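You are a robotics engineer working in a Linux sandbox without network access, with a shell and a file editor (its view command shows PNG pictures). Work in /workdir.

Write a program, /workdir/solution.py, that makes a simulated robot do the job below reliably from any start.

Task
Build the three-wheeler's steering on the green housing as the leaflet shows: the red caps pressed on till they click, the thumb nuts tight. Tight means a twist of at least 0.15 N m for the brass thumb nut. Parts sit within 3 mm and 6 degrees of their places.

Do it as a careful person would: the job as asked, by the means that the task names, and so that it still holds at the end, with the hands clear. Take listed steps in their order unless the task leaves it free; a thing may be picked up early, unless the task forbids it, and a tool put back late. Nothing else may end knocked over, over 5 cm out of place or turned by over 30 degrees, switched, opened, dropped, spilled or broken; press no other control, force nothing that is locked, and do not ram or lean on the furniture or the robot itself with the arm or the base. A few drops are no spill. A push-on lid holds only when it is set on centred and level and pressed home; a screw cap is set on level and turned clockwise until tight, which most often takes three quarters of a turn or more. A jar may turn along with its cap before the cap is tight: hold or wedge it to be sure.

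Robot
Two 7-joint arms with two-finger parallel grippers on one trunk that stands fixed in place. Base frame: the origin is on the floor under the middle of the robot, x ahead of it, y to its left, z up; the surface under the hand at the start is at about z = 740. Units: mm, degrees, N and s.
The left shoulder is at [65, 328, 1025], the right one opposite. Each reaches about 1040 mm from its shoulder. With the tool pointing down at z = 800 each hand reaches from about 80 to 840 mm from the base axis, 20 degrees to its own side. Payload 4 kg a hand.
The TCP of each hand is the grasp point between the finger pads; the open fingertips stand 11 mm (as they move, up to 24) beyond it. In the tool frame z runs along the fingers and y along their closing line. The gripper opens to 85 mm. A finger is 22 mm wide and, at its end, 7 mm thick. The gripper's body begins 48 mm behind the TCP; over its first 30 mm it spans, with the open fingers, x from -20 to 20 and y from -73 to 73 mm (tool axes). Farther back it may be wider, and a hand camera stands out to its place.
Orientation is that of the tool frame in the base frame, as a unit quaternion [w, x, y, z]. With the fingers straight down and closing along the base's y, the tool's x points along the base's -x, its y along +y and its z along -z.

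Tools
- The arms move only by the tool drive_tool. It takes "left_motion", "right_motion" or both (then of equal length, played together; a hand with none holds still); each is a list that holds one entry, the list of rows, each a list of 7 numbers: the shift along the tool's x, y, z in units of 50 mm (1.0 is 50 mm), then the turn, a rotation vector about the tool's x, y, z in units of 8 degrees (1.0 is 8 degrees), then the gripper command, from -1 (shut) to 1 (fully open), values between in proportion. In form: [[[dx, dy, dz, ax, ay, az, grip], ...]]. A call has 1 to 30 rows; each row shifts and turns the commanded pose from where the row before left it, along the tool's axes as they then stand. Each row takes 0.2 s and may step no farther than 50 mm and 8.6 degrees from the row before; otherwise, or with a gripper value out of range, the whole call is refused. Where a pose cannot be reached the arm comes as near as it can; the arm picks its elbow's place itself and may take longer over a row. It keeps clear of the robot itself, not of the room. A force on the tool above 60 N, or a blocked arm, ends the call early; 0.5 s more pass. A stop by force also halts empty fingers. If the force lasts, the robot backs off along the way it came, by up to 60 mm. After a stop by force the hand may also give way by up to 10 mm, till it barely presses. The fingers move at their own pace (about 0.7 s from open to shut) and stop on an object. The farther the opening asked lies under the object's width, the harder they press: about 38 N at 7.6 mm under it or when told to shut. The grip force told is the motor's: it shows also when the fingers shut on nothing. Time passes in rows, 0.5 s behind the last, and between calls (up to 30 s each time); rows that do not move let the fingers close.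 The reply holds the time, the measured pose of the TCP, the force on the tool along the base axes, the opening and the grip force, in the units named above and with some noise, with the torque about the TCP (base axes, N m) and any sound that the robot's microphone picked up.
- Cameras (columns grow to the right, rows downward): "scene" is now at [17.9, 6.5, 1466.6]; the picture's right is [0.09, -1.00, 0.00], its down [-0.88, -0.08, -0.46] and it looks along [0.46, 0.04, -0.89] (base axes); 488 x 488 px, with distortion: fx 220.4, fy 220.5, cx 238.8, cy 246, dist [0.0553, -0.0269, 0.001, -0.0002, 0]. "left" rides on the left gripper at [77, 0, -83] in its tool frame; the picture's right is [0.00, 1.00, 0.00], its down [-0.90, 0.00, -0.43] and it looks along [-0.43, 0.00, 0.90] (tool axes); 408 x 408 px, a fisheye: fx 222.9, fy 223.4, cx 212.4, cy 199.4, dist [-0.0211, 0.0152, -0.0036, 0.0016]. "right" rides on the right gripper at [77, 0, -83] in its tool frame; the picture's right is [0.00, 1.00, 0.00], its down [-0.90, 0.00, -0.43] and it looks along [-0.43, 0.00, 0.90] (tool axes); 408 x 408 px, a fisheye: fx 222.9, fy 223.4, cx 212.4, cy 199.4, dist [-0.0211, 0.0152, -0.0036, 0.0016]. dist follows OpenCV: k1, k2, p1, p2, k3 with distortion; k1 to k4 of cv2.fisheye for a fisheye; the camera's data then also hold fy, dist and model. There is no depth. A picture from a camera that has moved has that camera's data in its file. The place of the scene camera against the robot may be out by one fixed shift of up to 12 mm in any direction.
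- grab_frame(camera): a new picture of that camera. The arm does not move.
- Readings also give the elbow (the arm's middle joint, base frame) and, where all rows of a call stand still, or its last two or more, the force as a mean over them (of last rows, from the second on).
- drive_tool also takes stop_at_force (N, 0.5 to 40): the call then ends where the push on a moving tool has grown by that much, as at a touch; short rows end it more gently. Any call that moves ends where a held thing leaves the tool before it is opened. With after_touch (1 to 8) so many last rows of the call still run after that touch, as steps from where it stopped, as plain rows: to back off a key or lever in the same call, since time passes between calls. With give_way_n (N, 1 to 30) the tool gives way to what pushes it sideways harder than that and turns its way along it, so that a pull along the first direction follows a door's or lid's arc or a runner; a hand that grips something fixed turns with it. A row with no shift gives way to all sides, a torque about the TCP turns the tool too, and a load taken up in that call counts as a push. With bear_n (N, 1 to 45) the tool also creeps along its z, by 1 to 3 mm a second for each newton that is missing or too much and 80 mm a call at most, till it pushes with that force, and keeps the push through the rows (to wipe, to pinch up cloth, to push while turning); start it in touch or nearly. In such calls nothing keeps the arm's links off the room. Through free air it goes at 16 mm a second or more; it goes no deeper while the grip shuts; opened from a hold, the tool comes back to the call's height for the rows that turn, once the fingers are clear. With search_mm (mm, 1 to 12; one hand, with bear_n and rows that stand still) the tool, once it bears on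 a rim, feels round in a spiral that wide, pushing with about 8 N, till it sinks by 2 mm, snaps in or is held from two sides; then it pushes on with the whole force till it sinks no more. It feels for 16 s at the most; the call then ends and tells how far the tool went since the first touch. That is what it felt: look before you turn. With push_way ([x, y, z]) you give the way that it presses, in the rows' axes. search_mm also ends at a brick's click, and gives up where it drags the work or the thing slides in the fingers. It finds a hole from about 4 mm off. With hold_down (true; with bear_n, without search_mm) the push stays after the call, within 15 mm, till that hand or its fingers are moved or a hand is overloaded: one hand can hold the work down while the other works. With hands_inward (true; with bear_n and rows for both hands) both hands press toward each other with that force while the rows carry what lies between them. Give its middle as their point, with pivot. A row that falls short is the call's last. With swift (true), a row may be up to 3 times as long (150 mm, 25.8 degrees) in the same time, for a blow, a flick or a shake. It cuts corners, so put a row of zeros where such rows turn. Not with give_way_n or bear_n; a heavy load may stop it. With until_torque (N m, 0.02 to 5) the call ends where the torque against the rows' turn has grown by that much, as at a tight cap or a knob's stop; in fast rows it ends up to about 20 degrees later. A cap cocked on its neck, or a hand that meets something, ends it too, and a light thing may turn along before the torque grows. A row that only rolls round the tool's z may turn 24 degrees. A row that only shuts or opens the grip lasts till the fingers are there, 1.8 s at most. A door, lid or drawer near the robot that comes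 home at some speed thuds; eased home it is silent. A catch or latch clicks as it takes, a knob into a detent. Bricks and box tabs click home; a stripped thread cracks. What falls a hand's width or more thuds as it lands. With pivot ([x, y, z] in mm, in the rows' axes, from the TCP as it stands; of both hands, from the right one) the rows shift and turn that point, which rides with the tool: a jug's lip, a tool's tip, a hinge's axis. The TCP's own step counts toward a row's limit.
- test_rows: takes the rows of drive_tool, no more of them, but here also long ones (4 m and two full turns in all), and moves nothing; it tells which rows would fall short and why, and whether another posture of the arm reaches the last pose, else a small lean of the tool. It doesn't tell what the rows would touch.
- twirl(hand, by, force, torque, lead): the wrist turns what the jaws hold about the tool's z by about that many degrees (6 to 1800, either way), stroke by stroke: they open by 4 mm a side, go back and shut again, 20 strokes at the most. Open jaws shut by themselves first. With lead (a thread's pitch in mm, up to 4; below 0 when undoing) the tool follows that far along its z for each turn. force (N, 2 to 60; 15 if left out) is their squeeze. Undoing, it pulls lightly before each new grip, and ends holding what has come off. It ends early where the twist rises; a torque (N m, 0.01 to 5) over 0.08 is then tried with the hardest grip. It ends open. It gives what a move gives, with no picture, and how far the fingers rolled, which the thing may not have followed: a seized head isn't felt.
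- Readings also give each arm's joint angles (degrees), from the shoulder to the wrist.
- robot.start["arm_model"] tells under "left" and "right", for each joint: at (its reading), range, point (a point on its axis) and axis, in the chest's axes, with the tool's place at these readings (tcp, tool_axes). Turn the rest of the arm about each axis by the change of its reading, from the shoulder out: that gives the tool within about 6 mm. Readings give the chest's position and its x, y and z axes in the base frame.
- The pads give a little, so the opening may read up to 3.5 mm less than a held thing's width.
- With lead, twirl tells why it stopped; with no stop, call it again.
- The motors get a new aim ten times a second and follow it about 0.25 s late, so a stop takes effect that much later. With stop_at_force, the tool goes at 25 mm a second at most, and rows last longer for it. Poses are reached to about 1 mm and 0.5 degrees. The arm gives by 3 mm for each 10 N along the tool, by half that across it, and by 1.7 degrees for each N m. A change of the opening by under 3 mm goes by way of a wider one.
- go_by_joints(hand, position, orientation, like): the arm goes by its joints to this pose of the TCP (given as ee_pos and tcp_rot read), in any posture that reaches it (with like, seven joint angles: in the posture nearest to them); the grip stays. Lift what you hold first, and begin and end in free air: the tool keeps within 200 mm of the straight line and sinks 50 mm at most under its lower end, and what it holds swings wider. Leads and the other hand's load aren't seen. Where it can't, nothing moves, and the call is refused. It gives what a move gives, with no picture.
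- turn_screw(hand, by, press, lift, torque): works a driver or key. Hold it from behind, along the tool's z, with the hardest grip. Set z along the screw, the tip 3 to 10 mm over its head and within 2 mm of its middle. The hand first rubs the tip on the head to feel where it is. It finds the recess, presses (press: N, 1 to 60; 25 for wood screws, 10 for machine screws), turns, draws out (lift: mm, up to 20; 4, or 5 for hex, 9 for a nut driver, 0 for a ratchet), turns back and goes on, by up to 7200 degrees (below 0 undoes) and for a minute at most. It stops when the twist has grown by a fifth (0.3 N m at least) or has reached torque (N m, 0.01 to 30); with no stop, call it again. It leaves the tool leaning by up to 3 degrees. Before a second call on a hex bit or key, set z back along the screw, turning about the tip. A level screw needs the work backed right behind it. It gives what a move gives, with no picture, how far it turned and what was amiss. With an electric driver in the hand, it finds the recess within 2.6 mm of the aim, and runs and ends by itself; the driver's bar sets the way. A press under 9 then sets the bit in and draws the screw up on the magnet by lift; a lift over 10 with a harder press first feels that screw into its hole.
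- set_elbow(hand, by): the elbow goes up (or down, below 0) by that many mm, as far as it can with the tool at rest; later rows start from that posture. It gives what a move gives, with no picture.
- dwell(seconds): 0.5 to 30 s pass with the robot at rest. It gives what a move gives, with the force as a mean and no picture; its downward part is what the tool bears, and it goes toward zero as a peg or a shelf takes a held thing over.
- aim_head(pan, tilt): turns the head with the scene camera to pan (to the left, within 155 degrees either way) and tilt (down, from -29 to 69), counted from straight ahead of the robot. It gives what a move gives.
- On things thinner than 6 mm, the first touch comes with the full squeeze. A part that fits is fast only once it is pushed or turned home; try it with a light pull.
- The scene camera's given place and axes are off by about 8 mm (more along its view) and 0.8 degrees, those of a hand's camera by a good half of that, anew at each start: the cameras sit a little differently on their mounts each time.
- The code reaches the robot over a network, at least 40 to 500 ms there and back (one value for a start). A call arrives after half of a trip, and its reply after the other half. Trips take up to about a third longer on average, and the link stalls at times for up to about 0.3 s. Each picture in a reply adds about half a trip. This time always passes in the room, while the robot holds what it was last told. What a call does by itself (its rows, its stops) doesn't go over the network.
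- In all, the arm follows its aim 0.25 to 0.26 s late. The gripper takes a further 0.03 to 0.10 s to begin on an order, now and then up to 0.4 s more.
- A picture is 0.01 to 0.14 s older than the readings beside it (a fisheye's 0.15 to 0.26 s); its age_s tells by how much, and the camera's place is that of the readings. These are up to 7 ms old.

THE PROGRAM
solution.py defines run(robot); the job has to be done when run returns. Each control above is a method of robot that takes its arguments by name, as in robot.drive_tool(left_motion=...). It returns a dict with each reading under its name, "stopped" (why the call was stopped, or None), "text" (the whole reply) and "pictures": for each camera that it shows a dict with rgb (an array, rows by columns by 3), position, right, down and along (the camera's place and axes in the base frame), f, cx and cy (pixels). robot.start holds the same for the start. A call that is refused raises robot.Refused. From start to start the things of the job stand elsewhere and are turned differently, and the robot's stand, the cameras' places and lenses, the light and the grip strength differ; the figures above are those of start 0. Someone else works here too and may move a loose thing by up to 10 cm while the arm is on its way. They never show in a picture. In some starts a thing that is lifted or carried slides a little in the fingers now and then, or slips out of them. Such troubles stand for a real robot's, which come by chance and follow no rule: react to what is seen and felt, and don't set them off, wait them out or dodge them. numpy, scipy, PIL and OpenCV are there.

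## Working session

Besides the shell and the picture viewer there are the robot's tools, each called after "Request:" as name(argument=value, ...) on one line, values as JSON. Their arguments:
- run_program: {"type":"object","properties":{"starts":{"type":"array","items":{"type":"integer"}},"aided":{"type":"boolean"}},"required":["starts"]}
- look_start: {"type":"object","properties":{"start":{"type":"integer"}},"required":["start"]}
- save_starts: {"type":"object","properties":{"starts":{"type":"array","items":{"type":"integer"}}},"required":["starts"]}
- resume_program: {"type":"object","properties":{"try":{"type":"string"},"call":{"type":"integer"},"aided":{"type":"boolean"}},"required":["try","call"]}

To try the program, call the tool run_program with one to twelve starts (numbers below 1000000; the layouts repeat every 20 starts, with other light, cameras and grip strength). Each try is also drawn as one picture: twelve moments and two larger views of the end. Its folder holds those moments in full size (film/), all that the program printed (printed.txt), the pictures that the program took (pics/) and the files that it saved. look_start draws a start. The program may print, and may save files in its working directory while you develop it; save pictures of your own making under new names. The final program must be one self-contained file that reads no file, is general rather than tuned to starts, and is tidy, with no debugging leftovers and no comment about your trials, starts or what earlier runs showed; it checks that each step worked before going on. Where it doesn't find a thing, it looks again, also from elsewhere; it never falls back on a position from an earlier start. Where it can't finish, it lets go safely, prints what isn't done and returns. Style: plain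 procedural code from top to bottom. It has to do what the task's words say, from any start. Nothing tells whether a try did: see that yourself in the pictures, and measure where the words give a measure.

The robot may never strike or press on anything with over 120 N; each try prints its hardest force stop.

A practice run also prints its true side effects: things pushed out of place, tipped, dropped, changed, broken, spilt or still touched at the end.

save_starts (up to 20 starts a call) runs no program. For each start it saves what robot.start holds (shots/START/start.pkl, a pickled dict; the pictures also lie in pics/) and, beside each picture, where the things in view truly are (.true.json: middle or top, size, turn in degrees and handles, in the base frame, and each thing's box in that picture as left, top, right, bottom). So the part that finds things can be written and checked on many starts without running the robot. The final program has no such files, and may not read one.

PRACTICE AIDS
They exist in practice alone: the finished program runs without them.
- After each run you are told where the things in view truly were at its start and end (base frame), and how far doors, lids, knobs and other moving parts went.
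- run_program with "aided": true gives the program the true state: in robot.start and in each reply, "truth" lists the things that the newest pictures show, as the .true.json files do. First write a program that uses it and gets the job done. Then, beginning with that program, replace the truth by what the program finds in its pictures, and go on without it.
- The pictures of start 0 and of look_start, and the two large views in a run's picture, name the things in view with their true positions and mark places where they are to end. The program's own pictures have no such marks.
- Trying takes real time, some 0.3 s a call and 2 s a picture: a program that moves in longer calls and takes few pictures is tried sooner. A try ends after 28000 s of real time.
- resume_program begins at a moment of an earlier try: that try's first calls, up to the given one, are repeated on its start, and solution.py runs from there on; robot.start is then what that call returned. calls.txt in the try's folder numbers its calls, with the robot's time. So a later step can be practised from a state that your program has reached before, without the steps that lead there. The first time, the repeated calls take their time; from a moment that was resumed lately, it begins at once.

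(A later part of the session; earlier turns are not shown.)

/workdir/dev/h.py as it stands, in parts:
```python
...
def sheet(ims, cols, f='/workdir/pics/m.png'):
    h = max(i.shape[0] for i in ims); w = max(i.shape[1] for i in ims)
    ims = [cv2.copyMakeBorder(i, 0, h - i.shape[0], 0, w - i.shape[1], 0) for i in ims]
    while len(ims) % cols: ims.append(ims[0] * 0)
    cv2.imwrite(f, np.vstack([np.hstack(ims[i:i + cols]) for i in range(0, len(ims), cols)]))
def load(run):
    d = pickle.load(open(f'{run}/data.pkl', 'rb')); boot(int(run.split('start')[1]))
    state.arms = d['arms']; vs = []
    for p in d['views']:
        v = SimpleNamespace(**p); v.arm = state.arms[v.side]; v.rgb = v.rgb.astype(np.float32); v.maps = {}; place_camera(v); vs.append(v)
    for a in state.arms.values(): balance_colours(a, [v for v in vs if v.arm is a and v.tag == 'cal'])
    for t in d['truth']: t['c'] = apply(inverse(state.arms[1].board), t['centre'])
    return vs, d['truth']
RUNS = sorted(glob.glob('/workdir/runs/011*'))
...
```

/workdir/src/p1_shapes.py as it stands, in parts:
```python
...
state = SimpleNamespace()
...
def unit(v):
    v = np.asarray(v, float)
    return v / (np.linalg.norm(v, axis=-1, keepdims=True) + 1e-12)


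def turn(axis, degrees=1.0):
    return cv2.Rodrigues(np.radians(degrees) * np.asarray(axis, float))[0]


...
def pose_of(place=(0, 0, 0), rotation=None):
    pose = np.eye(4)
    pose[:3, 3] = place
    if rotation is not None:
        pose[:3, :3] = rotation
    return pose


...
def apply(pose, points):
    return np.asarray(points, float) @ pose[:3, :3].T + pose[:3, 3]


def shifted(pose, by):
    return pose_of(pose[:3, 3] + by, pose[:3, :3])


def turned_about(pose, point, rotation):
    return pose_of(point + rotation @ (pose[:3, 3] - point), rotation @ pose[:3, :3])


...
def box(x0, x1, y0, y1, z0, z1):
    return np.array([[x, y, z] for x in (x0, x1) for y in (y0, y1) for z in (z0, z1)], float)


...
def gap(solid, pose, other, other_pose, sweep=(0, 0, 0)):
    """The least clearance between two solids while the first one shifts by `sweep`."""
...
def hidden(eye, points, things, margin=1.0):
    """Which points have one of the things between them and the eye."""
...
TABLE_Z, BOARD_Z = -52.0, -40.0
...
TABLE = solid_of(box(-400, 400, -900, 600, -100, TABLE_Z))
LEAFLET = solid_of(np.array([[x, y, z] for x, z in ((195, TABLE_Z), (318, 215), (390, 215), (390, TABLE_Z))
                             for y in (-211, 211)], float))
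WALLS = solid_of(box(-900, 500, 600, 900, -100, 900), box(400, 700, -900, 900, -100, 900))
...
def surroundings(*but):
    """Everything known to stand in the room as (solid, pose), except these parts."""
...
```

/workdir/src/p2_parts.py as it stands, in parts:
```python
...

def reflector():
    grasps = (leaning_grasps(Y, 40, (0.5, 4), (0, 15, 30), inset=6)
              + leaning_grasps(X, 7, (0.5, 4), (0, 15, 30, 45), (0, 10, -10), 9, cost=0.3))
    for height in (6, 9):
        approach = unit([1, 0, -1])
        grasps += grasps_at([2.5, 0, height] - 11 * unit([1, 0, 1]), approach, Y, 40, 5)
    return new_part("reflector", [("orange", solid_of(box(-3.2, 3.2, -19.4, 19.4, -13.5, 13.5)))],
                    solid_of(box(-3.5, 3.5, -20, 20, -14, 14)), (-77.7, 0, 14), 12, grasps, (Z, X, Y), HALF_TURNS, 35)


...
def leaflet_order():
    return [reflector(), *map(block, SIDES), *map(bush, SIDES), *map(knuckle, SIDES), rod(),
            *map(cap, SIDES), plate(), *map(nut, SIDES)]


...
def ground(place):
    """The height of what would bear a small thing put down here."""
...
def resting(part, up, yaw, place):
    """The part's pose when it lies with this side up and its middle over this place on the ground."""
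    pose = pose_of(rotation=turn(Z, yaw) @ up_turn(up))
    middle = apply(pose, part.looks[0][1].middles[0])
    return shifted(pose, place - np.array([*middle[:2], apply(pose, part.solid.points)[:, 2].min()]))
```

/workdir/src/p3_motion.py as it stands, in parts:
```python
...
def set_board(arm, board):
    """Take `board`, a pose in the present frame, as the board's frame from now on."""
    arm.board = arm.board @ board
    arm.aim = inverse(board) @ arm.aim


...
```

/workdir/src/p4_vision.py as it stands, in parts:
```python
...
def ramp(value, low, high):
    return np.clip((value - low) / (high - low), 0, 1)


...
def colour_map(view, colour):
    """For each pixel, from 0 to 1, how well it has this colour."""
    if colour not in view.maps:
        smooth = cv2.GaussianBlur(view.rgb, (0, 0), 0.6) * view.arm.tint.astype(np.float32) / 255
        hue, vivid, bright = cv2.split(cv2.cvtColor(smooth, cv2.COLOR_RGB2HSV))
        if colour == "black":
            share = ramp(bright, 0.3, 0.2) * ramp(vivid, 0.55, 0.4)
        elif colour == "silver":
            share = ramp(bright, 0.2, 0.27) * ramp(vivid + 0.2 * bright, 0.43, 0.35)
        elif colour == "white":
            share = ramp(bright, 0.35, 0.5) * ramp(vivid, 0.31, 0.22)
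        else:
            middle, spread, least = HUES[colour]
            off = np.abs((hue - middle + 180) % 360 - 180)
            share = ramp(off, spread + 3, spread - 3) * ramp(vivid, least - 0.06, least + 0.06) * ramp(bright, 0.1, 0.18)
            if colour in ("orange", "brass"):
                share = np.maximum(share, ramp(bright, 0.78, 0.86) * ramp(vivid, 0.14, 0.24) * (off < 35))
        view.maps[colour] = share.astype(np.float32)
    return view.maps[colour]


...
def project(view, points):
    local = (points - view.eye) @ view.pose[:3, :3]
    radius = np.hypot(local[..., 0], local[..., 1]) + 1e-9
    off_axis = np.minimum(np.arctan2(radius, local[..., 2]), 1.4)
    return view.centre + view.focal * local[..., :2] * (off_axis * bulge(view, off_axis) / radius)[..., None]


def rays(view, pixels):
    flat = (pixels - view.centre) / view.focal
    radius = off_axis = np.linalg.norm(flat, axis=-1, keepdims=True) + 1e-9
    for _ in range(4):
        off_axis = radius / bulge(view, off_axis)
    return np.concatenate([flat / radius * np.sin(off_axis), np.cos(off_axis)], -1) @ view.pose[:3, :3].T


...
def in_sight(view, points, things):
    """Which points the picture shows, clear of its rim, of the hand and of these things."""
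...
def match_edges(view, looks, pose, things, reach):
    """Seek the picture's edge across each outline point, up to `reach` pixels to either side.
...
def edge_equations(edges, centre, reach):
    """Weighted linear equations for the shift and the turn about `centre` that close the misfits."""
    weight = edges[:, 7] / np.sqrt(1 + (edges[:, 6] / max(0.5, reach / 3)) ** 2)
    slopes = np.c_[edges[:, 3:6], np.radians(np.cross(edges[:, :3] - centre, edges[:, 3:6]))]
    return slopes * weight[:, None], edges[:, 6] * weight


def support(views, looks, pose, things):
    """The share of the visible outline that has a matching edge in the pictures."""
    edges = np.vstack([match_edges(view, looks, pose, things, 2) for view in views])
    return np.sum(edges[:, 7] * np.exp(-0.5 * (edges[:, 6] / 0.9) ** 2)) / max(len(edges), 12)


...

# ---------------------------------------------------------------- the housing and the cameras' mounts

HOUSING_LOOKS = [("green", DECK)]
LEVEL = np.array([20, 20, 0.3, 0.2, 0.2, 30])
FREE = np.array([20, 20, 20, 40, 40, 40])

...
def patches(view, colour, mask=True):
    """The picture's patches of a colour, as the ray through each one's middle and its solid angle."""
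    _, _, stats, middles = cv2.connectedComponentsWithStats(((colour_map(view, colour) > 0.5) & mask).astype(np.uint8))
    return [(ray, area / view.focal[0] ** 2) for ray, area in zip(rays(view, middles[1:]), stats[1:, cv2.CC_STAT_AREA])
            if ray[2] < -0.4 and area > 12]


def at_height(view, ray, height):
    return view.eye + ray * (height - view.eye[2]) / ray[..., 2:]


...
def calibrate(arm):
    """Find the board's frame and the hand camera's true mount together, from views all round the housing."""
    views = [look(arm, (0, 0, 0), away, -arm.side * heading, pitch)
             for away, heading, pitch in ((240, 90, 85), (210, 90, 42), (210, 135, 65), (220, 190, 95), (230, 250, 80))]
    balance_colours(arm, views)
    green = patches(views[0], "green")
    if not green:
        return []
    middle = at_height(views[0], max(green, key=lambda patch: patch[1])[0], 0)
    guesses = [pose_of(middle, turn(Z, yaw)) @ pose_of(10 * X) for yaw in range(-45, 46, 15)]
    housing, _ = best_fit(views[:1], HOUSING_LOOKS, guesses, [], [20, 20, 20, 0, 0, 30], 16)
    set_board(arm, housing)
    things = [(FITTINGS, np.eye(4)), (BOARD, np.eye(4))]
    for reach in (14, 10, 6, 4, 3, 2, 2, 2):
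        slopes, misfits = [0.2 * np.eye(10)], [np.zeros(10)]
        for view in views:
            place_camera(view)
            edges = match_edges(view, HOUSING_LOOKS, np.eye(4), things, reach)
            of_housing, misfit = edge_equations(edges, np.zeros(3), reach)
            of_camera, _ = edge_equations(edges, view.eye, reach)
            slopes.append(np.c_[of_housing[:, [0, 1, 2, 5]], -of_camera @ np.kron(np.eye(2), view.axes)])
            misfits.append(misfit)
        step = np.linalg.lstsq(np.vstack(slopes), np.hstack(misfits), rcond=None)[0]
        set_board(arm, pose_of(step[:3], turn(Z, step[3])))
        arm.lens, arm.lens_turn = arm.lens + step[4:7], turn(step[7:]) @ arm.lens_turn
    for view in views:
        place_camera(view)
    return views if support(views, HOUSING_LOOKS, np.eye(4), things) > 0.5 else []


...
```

View /workdir/pics/m.png

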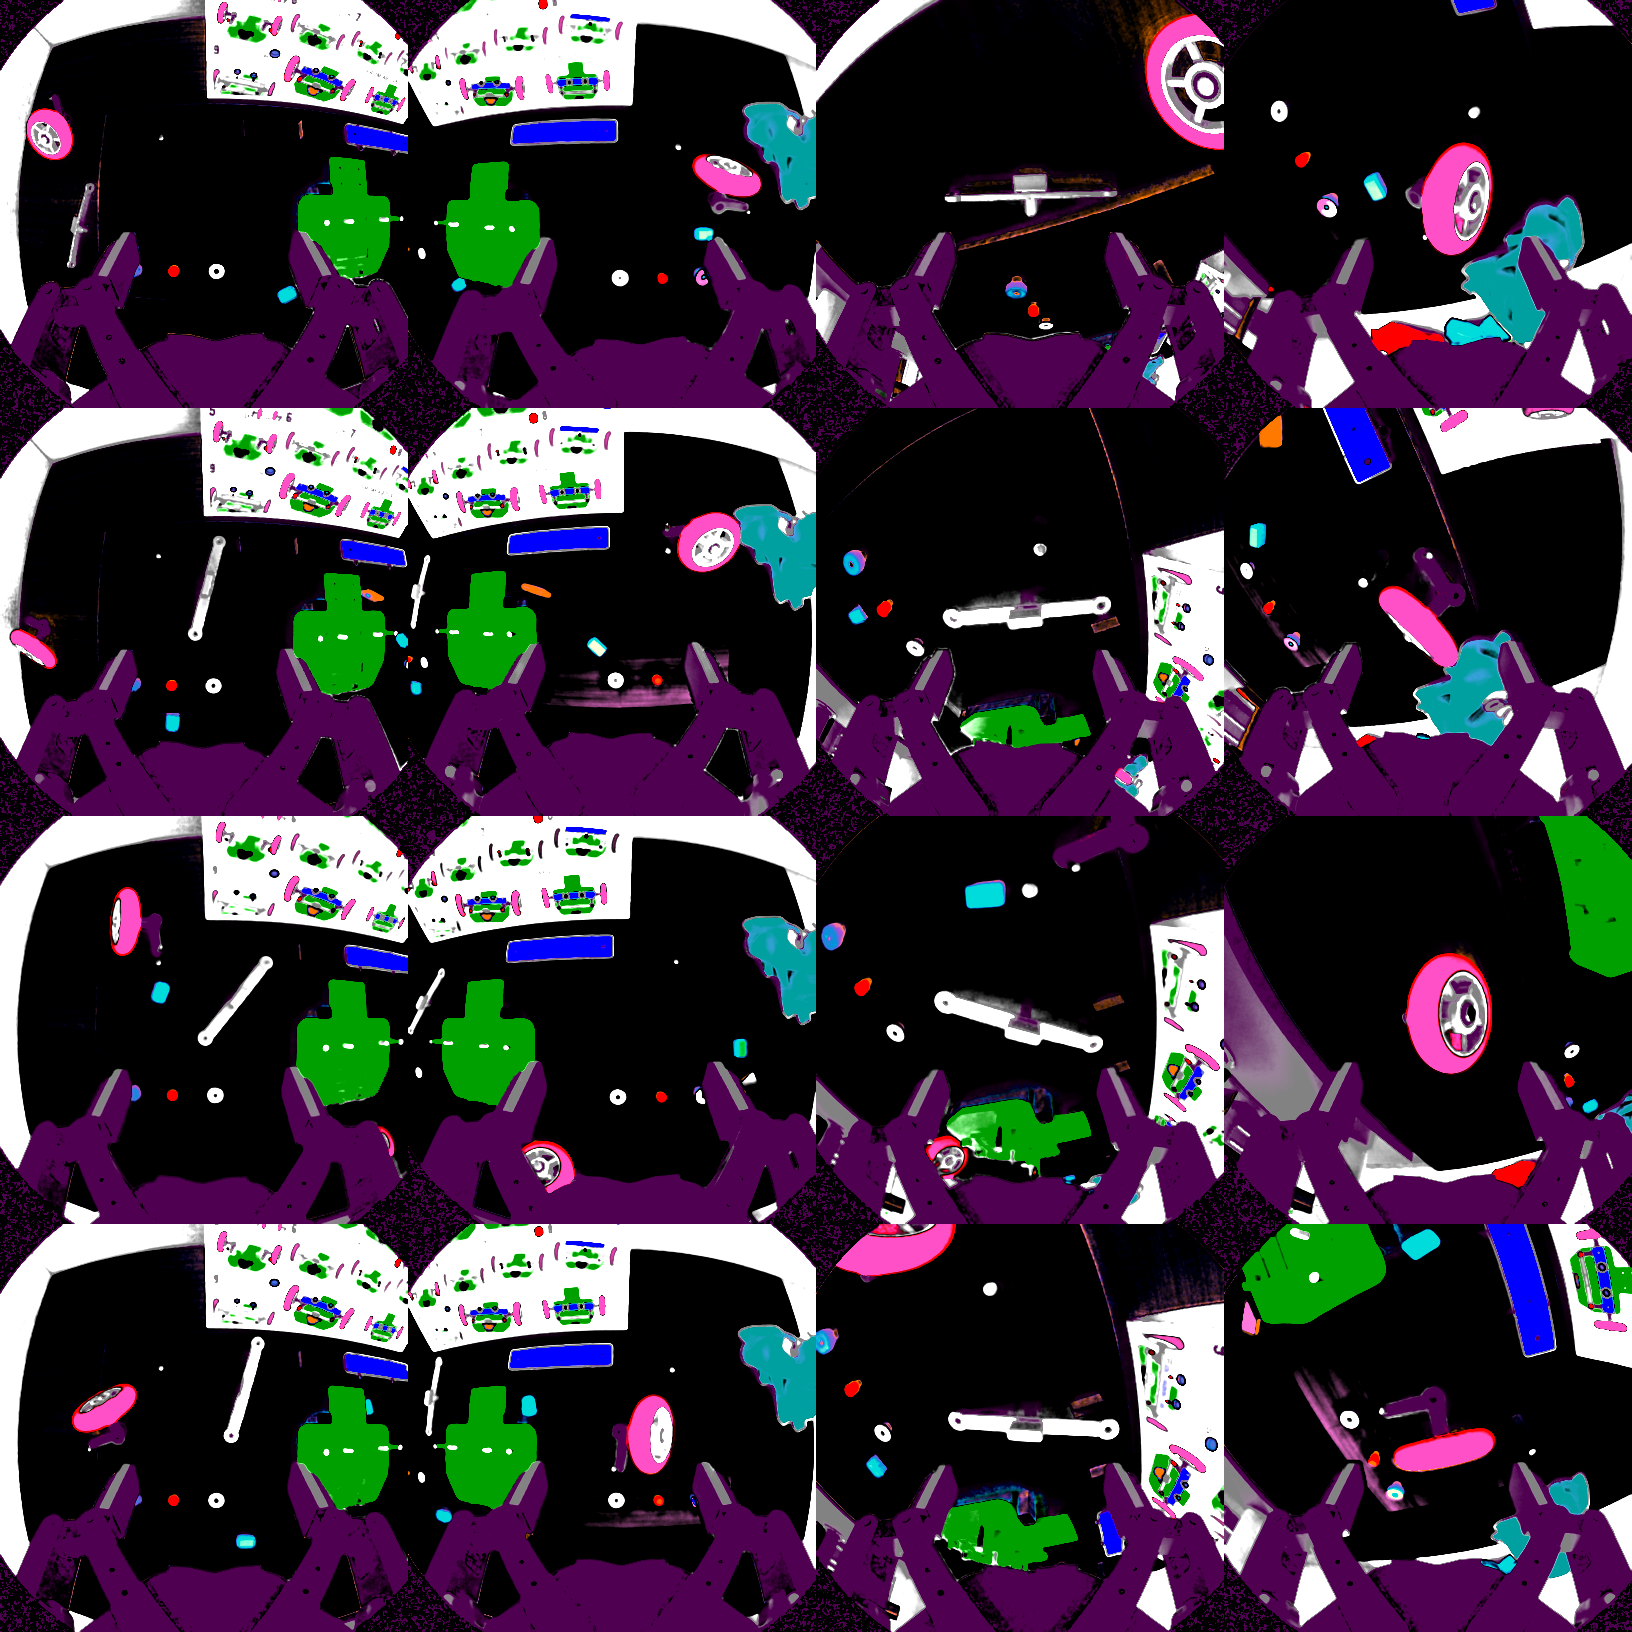

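```bash
cd /workdir && python3 - <<'E'
s=open('/workdir/src/p4_vision.py').read()
s=s.replace('''            share = ramp(bright, 0.2, 0.27) * ramp(vivid + 0.2 * bright, 0.43, 0.35)''','''            share = ramp(bright, 0.12, 0.2) * ramp(vivid + 0.25 * bright, 0.47, 0.39)''')
s=s.replace("ramp(bright, 0.78, 0.86)","ramp(bright, 0.83, 0.91)")
old=s[s.index('def support'):s.index('# ---------------------------------------------------------------- the housing and')]
new='''def judge(views, looks, pose, things):
    """A pose with the share of its visible outline that has an edge, and the evidence in sum."""
    edges = np.vstack([match_edges(view, looks, pose, things, 2) for view in views])
    matched = np.sum(edges[:, 7] * np.exp(-0.5 * (edges[:, 6] / 0.9) ** 2))
    return SimpleNamespace(pose=pose, share=matched / max(len(edges), 12), evidence=matched - 0.4 * len(edges))


def fit(views, looks, pose, things, slack, reaches=(6, 4, 3, 2, 2), axes=np.eye(3)):
    """Move a pose until its outline lies on the pictures' edges, and judge it.

    `slack` tells how far it may well be off, along the three axes and about them.
    """
    to_board = np.kron(np.eye(2), axes) * slack
    moved = np.zeros(6)
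    for reach in reaches:
        edges = np.vstack([match_edges(view, looks, pose, things, reach) for view in views])
        centre = apply(pose, looks[0][1].middles[0])
        for _ in range(3):
            slopes, misfits = edge_equations(edges, centre, reach)
            slopes = slopes @ to_board
            step = np.linalg.solve(slopes.T @ slopes + np.eye(6), slopes.T @ misfits - moved)
            moved += step
            shift, roll = np.split(to_board @ step, 2)
            edges[:, 6] -= np.sum(edges[:, 3:6] * (shift + np.cross(np.radians(roll), edges[:, :3] - centre)), axis=1)
            pose = shifted(turned_about(pose, centre, turn(roll)), shift)
    return judge(views, looks, pose, things)


def best_fit(views, looks, guesses, things, slack, reaches=(10, 7, 4), keep=3):
    """Fit from many guesses in the first views, and carry on with the better ones in all views."""
    fits = sorted((fit(views[:2], looks, guess, things, slack, reaches) for guess in guesses), key=by_evidence)
    return max((fit(views, looks, found.pose, things, slack) for found in fits[-keep:]), key=by_evidence)


def by_evidence(found):
    return found.evidence


'''
s=s.replace(old,new)
s=s.replace("housing, _ = best_fit(views[:1], HOUSING_LOOKS, guesses, [], [20, 20, 20, 0, 0, 30], 16)\n    set_board(arm, housing)","set_board(arm, best_fit(views[:1], HOUSING_LOOKS, guesses, [], [20, 20, 20, 0, 0, 30], (16, 12, 5)).pose)")
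s=s.replace("support(views, HOUSING_LOOKS, np.eye(4), things) > 0.5","judge(views, HOUSING_LOOKS, np.eye(4), things).share > 0.5")
s=s.replace("FREE = np.array([20, 20, 20, 40, 40, 40])","FREE = np.array([10, 10, 4, 8, 8, 20])")
open('/workdir/src/p4_vision.py','w').write(s)
E
cat > src/p5_find.py <<'E'
# ---------------------------------------------------------------- finding the parts

def screens(*but):
    """What can hide a part from a camera."""
    return [(solid, pose) for solid, pose in surroundings(*but)
            if not any(solid is other for other in (TABLE, WALLS, *state.cloth))]


def table_mask(view):
    """The pixels that show the table, not the hand, the leaflet or the room around."""
    if "table" not in view.maps:
        size = view.rgb.shape[0]
        grid = np.stack(np.meshgrid(*[np.arange(4, size, 8)] * 2), -1)
        ways = rays(view, grid.reshape(-1, 2))
        points = at_height(view, ways, BOARD_Z)
        seen = (ways[:, 2] < -0.35) & (np.abs(points[:, :2]) < [410, 610]).all(1)
        seen[seen] = in_sight(view, points[seen], [(LEAFLET, np.eye(4))])
        view.maps["table"] = cv2.resize(seen.reshape(grid.shape[:2]).astype(np.float32), (size, size)) > 0.6
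    return view.maps["table"]


def sightings(part, views):
    """Places on the ground where the views show a patch of this part's colour and size."""
    colour, solid = part.looks[0]
    least, middle, most = np.sort(np.ptp(solid.points, axis=0))
    others = [(other.solid, other.pose) for other in state.parts if other is not part and other.pose is not None]
    found = []
    for view in views:
        for ray, spread in patches(view, colour, table_mask(view)):
            for floor in (0, BOARD_Z, TABLE_Z):
                place = at_height(view, ray, floor + 0.4 * middle)
                if ground(place) > floor - 1:
                    break
            away = np.linalg.norm(place - view.eye)
            area = spread * away ** 2
            if 0.3 * least * middle < area < 2 * middle * most and not hidden(view.eye, place[None], others, 3)[0]:
                found.append((area / away, np.array([*place[:2], ground(place)])))
    places = []
    for _, place in sorted(found, key=lambda sighting: -sighting[0]):
        if all(np.hypot(*(place - other)[:2]) > 8 + 0.15 * most for other in places):
            places.append(place)
    return places


def mirrored(pose):
    """Where the other knuckle would be if its wheel and arm lay as this one's do."""
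    return pose @ pose_of(24 * Z, turn(X, 180))


def identify(part, views, place):
    """The part's most likely pose near a place on the ground, however it lies."""
    things = screens(part)
    probes = place + box(-12, 12, -12, 12, 5, 25)
    views = sorted(views, key=lambda view: np.linalg.norm(view.eye - place) / (in_sight(view, probes, things).mean() + 0.01))[:4]
    guesses = []
    for up in part.rests:
        for yaw in range(0, 360, 15 if np.ptp(part.solid.points) > 140 else 30):
            guess = resting(part, up, yaw, place)
            if not any((np.einsum("ij,nij->n", guess[:3, :3], (other @ part.turns)[:, :3, :3]) > 2.97).any() for other in guesses):
                guesses.append(guess)
    found = best_fit(views, part.looks[:1], guesses, things, FREE)
    if len(part.looks) > 1 and found.share > 0.4:
        hub = part.looks[0][1].middles[0]
        guesses = [found.pose @ turned_about(np.eye(4), hub, flip @ turn(Y, roll))
                   for flip in HALF_TURNS[:2] for roll in range(0, 360, 20)]
        fits = [fit(views, part.looks, guess, things, [1, 1, 1, 2, 10, 2], (6, 4), guess[:3, :3]) for guess in guesses]
        found = fit(views, part.looks, max(fits, key=by_evidence).pose, things, FREE)
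    return found


def survey(parts, views):
    """Give each of these parts its pose from the views; twins go to the side of their places."""
    for name in ("knuckle", "plate", "cap", "reflector", "nut", "block", "rod", "bush"):
        twins = [part for part in parts if part.name == name]
        if not twins:
            continue
        fits = [identify(twins[0], views, place) for place in sightings(twins[0], views)[:7]]
        poses = []
        for found in sorted(fits, key=lambda found: -found.share):
            if found.share > 0.5 and all(gap(twins[0].solid, found.pose, twins[0].solid, pose) > -2 for pose in poses):
                poses.append(found.pose)
        state.note = getattr(state, 'note', '') + f' {name} ' + ','.join(f'{f.share:.2f}' for f in fits)
        for part, pose in zip(twins, sorted(poses[:len(twins)], key=lambda pose: -pose[1, 3])):
            part.pose = mirrored(pose) if name == "knuckle" and part is not twins[0] else pose


E
cat > dev/c6.py <<'E'
exec(open('dev/h.py').read())
def centre(p):
    q=p.solid.points; return apply(p.pose,(q.min(0)+q.max(0))/2)
for r in [RUNS[int(a)] for a in sys.argv[1:]]:
    vs,tr=load(r); state.parts=leaflet_order(); t=time.time(); state.note=''
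    survey(state.parts,[v for v in vs if v.tag in('over','cal')]); print(r[-2:],round(time.time()-t),state.note); out=''
    for p in state.parts:
        if p.pose is None: out+=f' {p.name} MISSING'; continue
        q=min([q for q in tr if p.name in q['name']],key=lambda q:np.linalg.norm(q['c']-centre(p)))
        e=np.linalg.norm(q['c']-centre(p)); tilt=np.degrees(np.arccos(p.pose[2,2]))
        if e>3.5 or (abs(tilt-q['tilt'])>8): out+=f" {p.name} e{e:.1f} t{tilt:.0f}/{q['tilt']}"
    print('    ',out,flush=True); pickle.dump([p.pose for p in state.parts],open(f'dev/poses{r[-2:]}.pkl','wb'))
E
python3 -m cProfile -s tottime dev/c6.py 0 | head -30
```

```text
20 29  knuckle 0.75,0.66 plate 0.88,0.64,0.52 cap 0.73,0.74,0.80,0.79 reflector 0.92,0.27,0.19,0.21,0.13,0.00,0.21 nut 0.61,0.53,0.79,0.73,0.50,0.77,0.12 block 0.86,0.72,0.72,0.78,0.03 rod 0.43,0.19,0.67,0.73,0.53,0.46,0.43 bush 0.29,0.68,0.31,0.24,0.93,0.89,0.25
      bush e1.4 t8/0 bush e1.3 t9/0 cap e3.2 t178/0 cap e1.6 t174/0 plate e1.6 t14/0 nut e5.0 t165/0 nut e3.4 t161/0
         16450269 function calls (16315680 primitive calls) in 30.132 seconds

   Ordered by: internal time

   ncalls  tottime  percall  cumtime  percall filename:lineno(function)
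    14128    3.517    0.000    9.188    0.001 p4_vision.py:87(outline)
    15265    2.841    0.000    6.537    0.000 p1_shapes.py:122(hidden)
   938581    2.317    0.000    2.317    0.000 {method 'reduce' of 'numpy.ufunc' objects}
    12304    1.652    0.000   23.855    0.002 p4_vision.py:114(match_edges)
    38650    1.463    0.000    1.463    0.000 {remap}
   361301    1.230    0.000    1.297    0.000 p1_shapes.py:47(apply)
   243787    0.846    0.000    1.750    0.000 _linalg.py:2623(norm)
    40682    0.787    0.000    1.514    0.000 p4_vision.py:57(project)
    39409    0.638    0.000    2.013    0.000 numeric.py:1556(cross)
   179029    0.599    0.000    1.687    0.000 p1_shapes.py:22(unit)
   169808    0.552    0.000    1.182    0.000 p1_shapes.py:43(inverse)
   276876    0.552    0.000    0.856    0.000 numeric.py:1420(normalize_axis_tuple)
70864/35432    0.485    0.000    0.667    0.000 numeric.py:1219(roll)
    24748    0.482    0.000    0.656    0.000 _index_tricks_impl.py:344(__getitem__)
    13024    0.448    0.000    0.951    0.000 p4_vision.py:11(colour_map)
     1246    0.445    0.000   27.126    0.022 p4_vision.py:161(fit)
   224291    0.403    0.000    0.548    0.000 _twodim_base_impl.py:176(eye)
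    41330    0.395    0.000    0.579    0.000 _polynomial_impl.py:711(polyval)
   118229    0.340    0.000    1.233    0.000 numeric.py:1482(moveaxis)
    30050    0.297    0.000    0.297    0.000 {Rodrigues}
    38640    0.292    0.000    1.613    0.000 p4_vision.py:133(<genexpr>)
    12880    0.275    0.000    0.542    0.000 _filters.py:656(_gaussian_kernel1d)
   198099    0.268    0.000    0.742    0.000 p1_shapes.py:35(pose_of)
```

```bash
cd /workdir && ls runs/009_start6/*.pkl | head -40; cat > dev/c7.py <<'E'
exec(open('dev/h.py').read())
ims=[]
for f in sorted(glob.glob('runs/00[79]_start6/*_held.pkl')+glob.glob('runs/009_start6/*[pt]_over.pkl')+glob.glob('runs/009_start6/*[pt]_open.pkl')):
    im=pickle.load(open(f,'rb'))['pic']['rgb'][...,::-1]
    big=any(k in f for k in('knu','rod','plate'))
    if big: continue
    im=cv2.resize(np.ascontiguousarray(im[205:285,172:252]),(320,320),interpolation=cv2.INTER_CUBIC); cv2.putText(im,f.split('/')[-1],(3,12),0,.4,(255,255,255),1); ims.append(im)
sheet(ims,5)
E
python3 dev/c7.py
```

```text
runs/009_start6/p001_knuckle_open.pkl
runs/009_start6/p002_knuckle_stood.pkl
runs/009_start6/p003_knuckle_held.pkl
runs/009_start6/p004_knuckle_over.pkl
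runs/009_start6/p005_knuckle_in.pkl
runs/009_start6/p006_knuckle_done.pkl
runs/009_start6/p007_rod_open.pkl
runs/009_start6/p008_rod_held.pkl
runs/009_start6/p009_rod_over.pkl
runs/009_start6/p010_rod_in.pkl
runs/009_start6/p011_rod_done.pkl
runs/009_start6/p012_cap_open.pkl
runs/009_start6/p013_cap_held.pkl
runs/009_start6/p014_cap_over.pkl
runs/009_start6/p015_cap_in.pkl
runs/009_start6/p016_cap_done.pkl
runs/009_start6/p017_cap_open.pkl
runs/009_start6/p018_cap_held.pkl
runs/009_start6/p019_cap_over.pkl
runs/009_start6/p020_cap_in.pkl
runs/009_start6/p021_cap_done.pkl
runs/009_start6/p022_plate_open.pkl
runs/009_start6/p023_plate_held.pkl
runs/009_start6/p024_plate_over.pkl
runs/009_start6/p025_plate_in.pkl
runs/009_start6/p026_plate_done.pkl
runs/009_start6/p027_nut_open.pkl
runs/009_start6/p028_nut_held.pkl
runs/009_start6/p029_nut_over.pkl
runs/009_start6/p030_nut_in.pkl
runs/009_start6/p031_nut_done.pkl
runs/009_start6/p032_nut_open.pkl
runs/009_start6/p033_nut_held.pkl
runs/009_start6/p034_nut_over.pkl
runs/009_start6/p035_nut_in.pkl
runs/009_start6/p036_nut_done.pkl
```

View /workdir/pics/m.png

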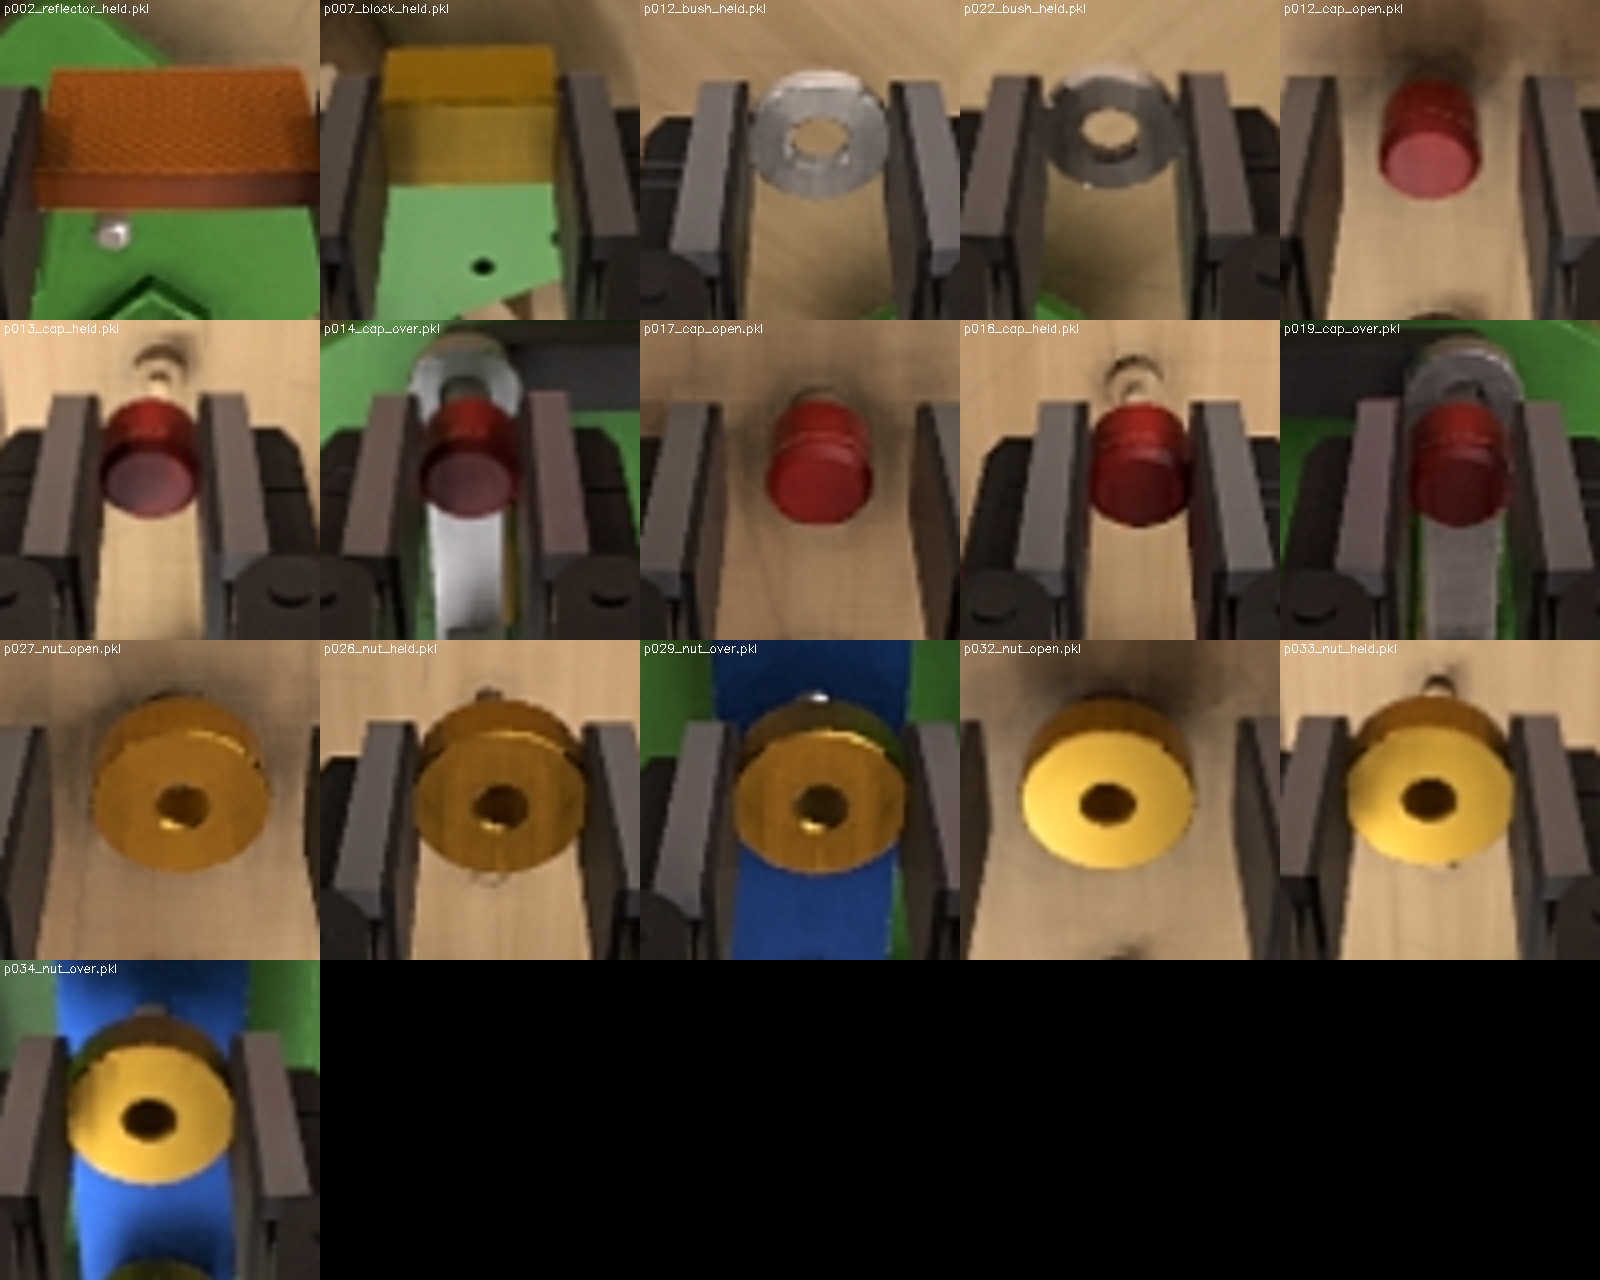

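```bash
cd /workdir && cat > dev/c8.py <<'E'
exec(open('dev/h.py').read())
ims=[]
def crop(v,c,hw=28,sc=4,t=''):
    p=project(v,c); im=cv2.resize(cv2.getRectSubPix(v.rgb[...,::-1].astype(np.uint8),(2*hw,2*hw),(float(round(p[0]))+.5,float(round(p[1]))+.5)),None,fx=sc,fy=sc,interpolation=cv2.INTER_CUBIC); cv2.putText(im,t,(3,12),0,.4,(255,255,255),1); return im
for r in RUNS:
    vs,tr=load(r); t=[t for t in tr if 'refl' in t['name']][0]
    for v in vs:
        if 'refl' in v.tag: ims.append(crop(v,t['c'],t=f"{r[-2:]} {unit(v.eye-t['c'])@(turn(Z,t['yaw'])@Y):.2f}"))
sheet(ims,7); print(t)
E
python3 dev/c8.py
```

```text
{'name': 'orange reflector', 'centre': [417.0, -243.0, 754.0], 'size': [40.0, 7.0, 28.0], 'yaw': 70.0, 'tilt': 0, 'foot_top_z': [740.0, 768.0], 'c': array([-170.36, -278.14,  -37.42])}
```

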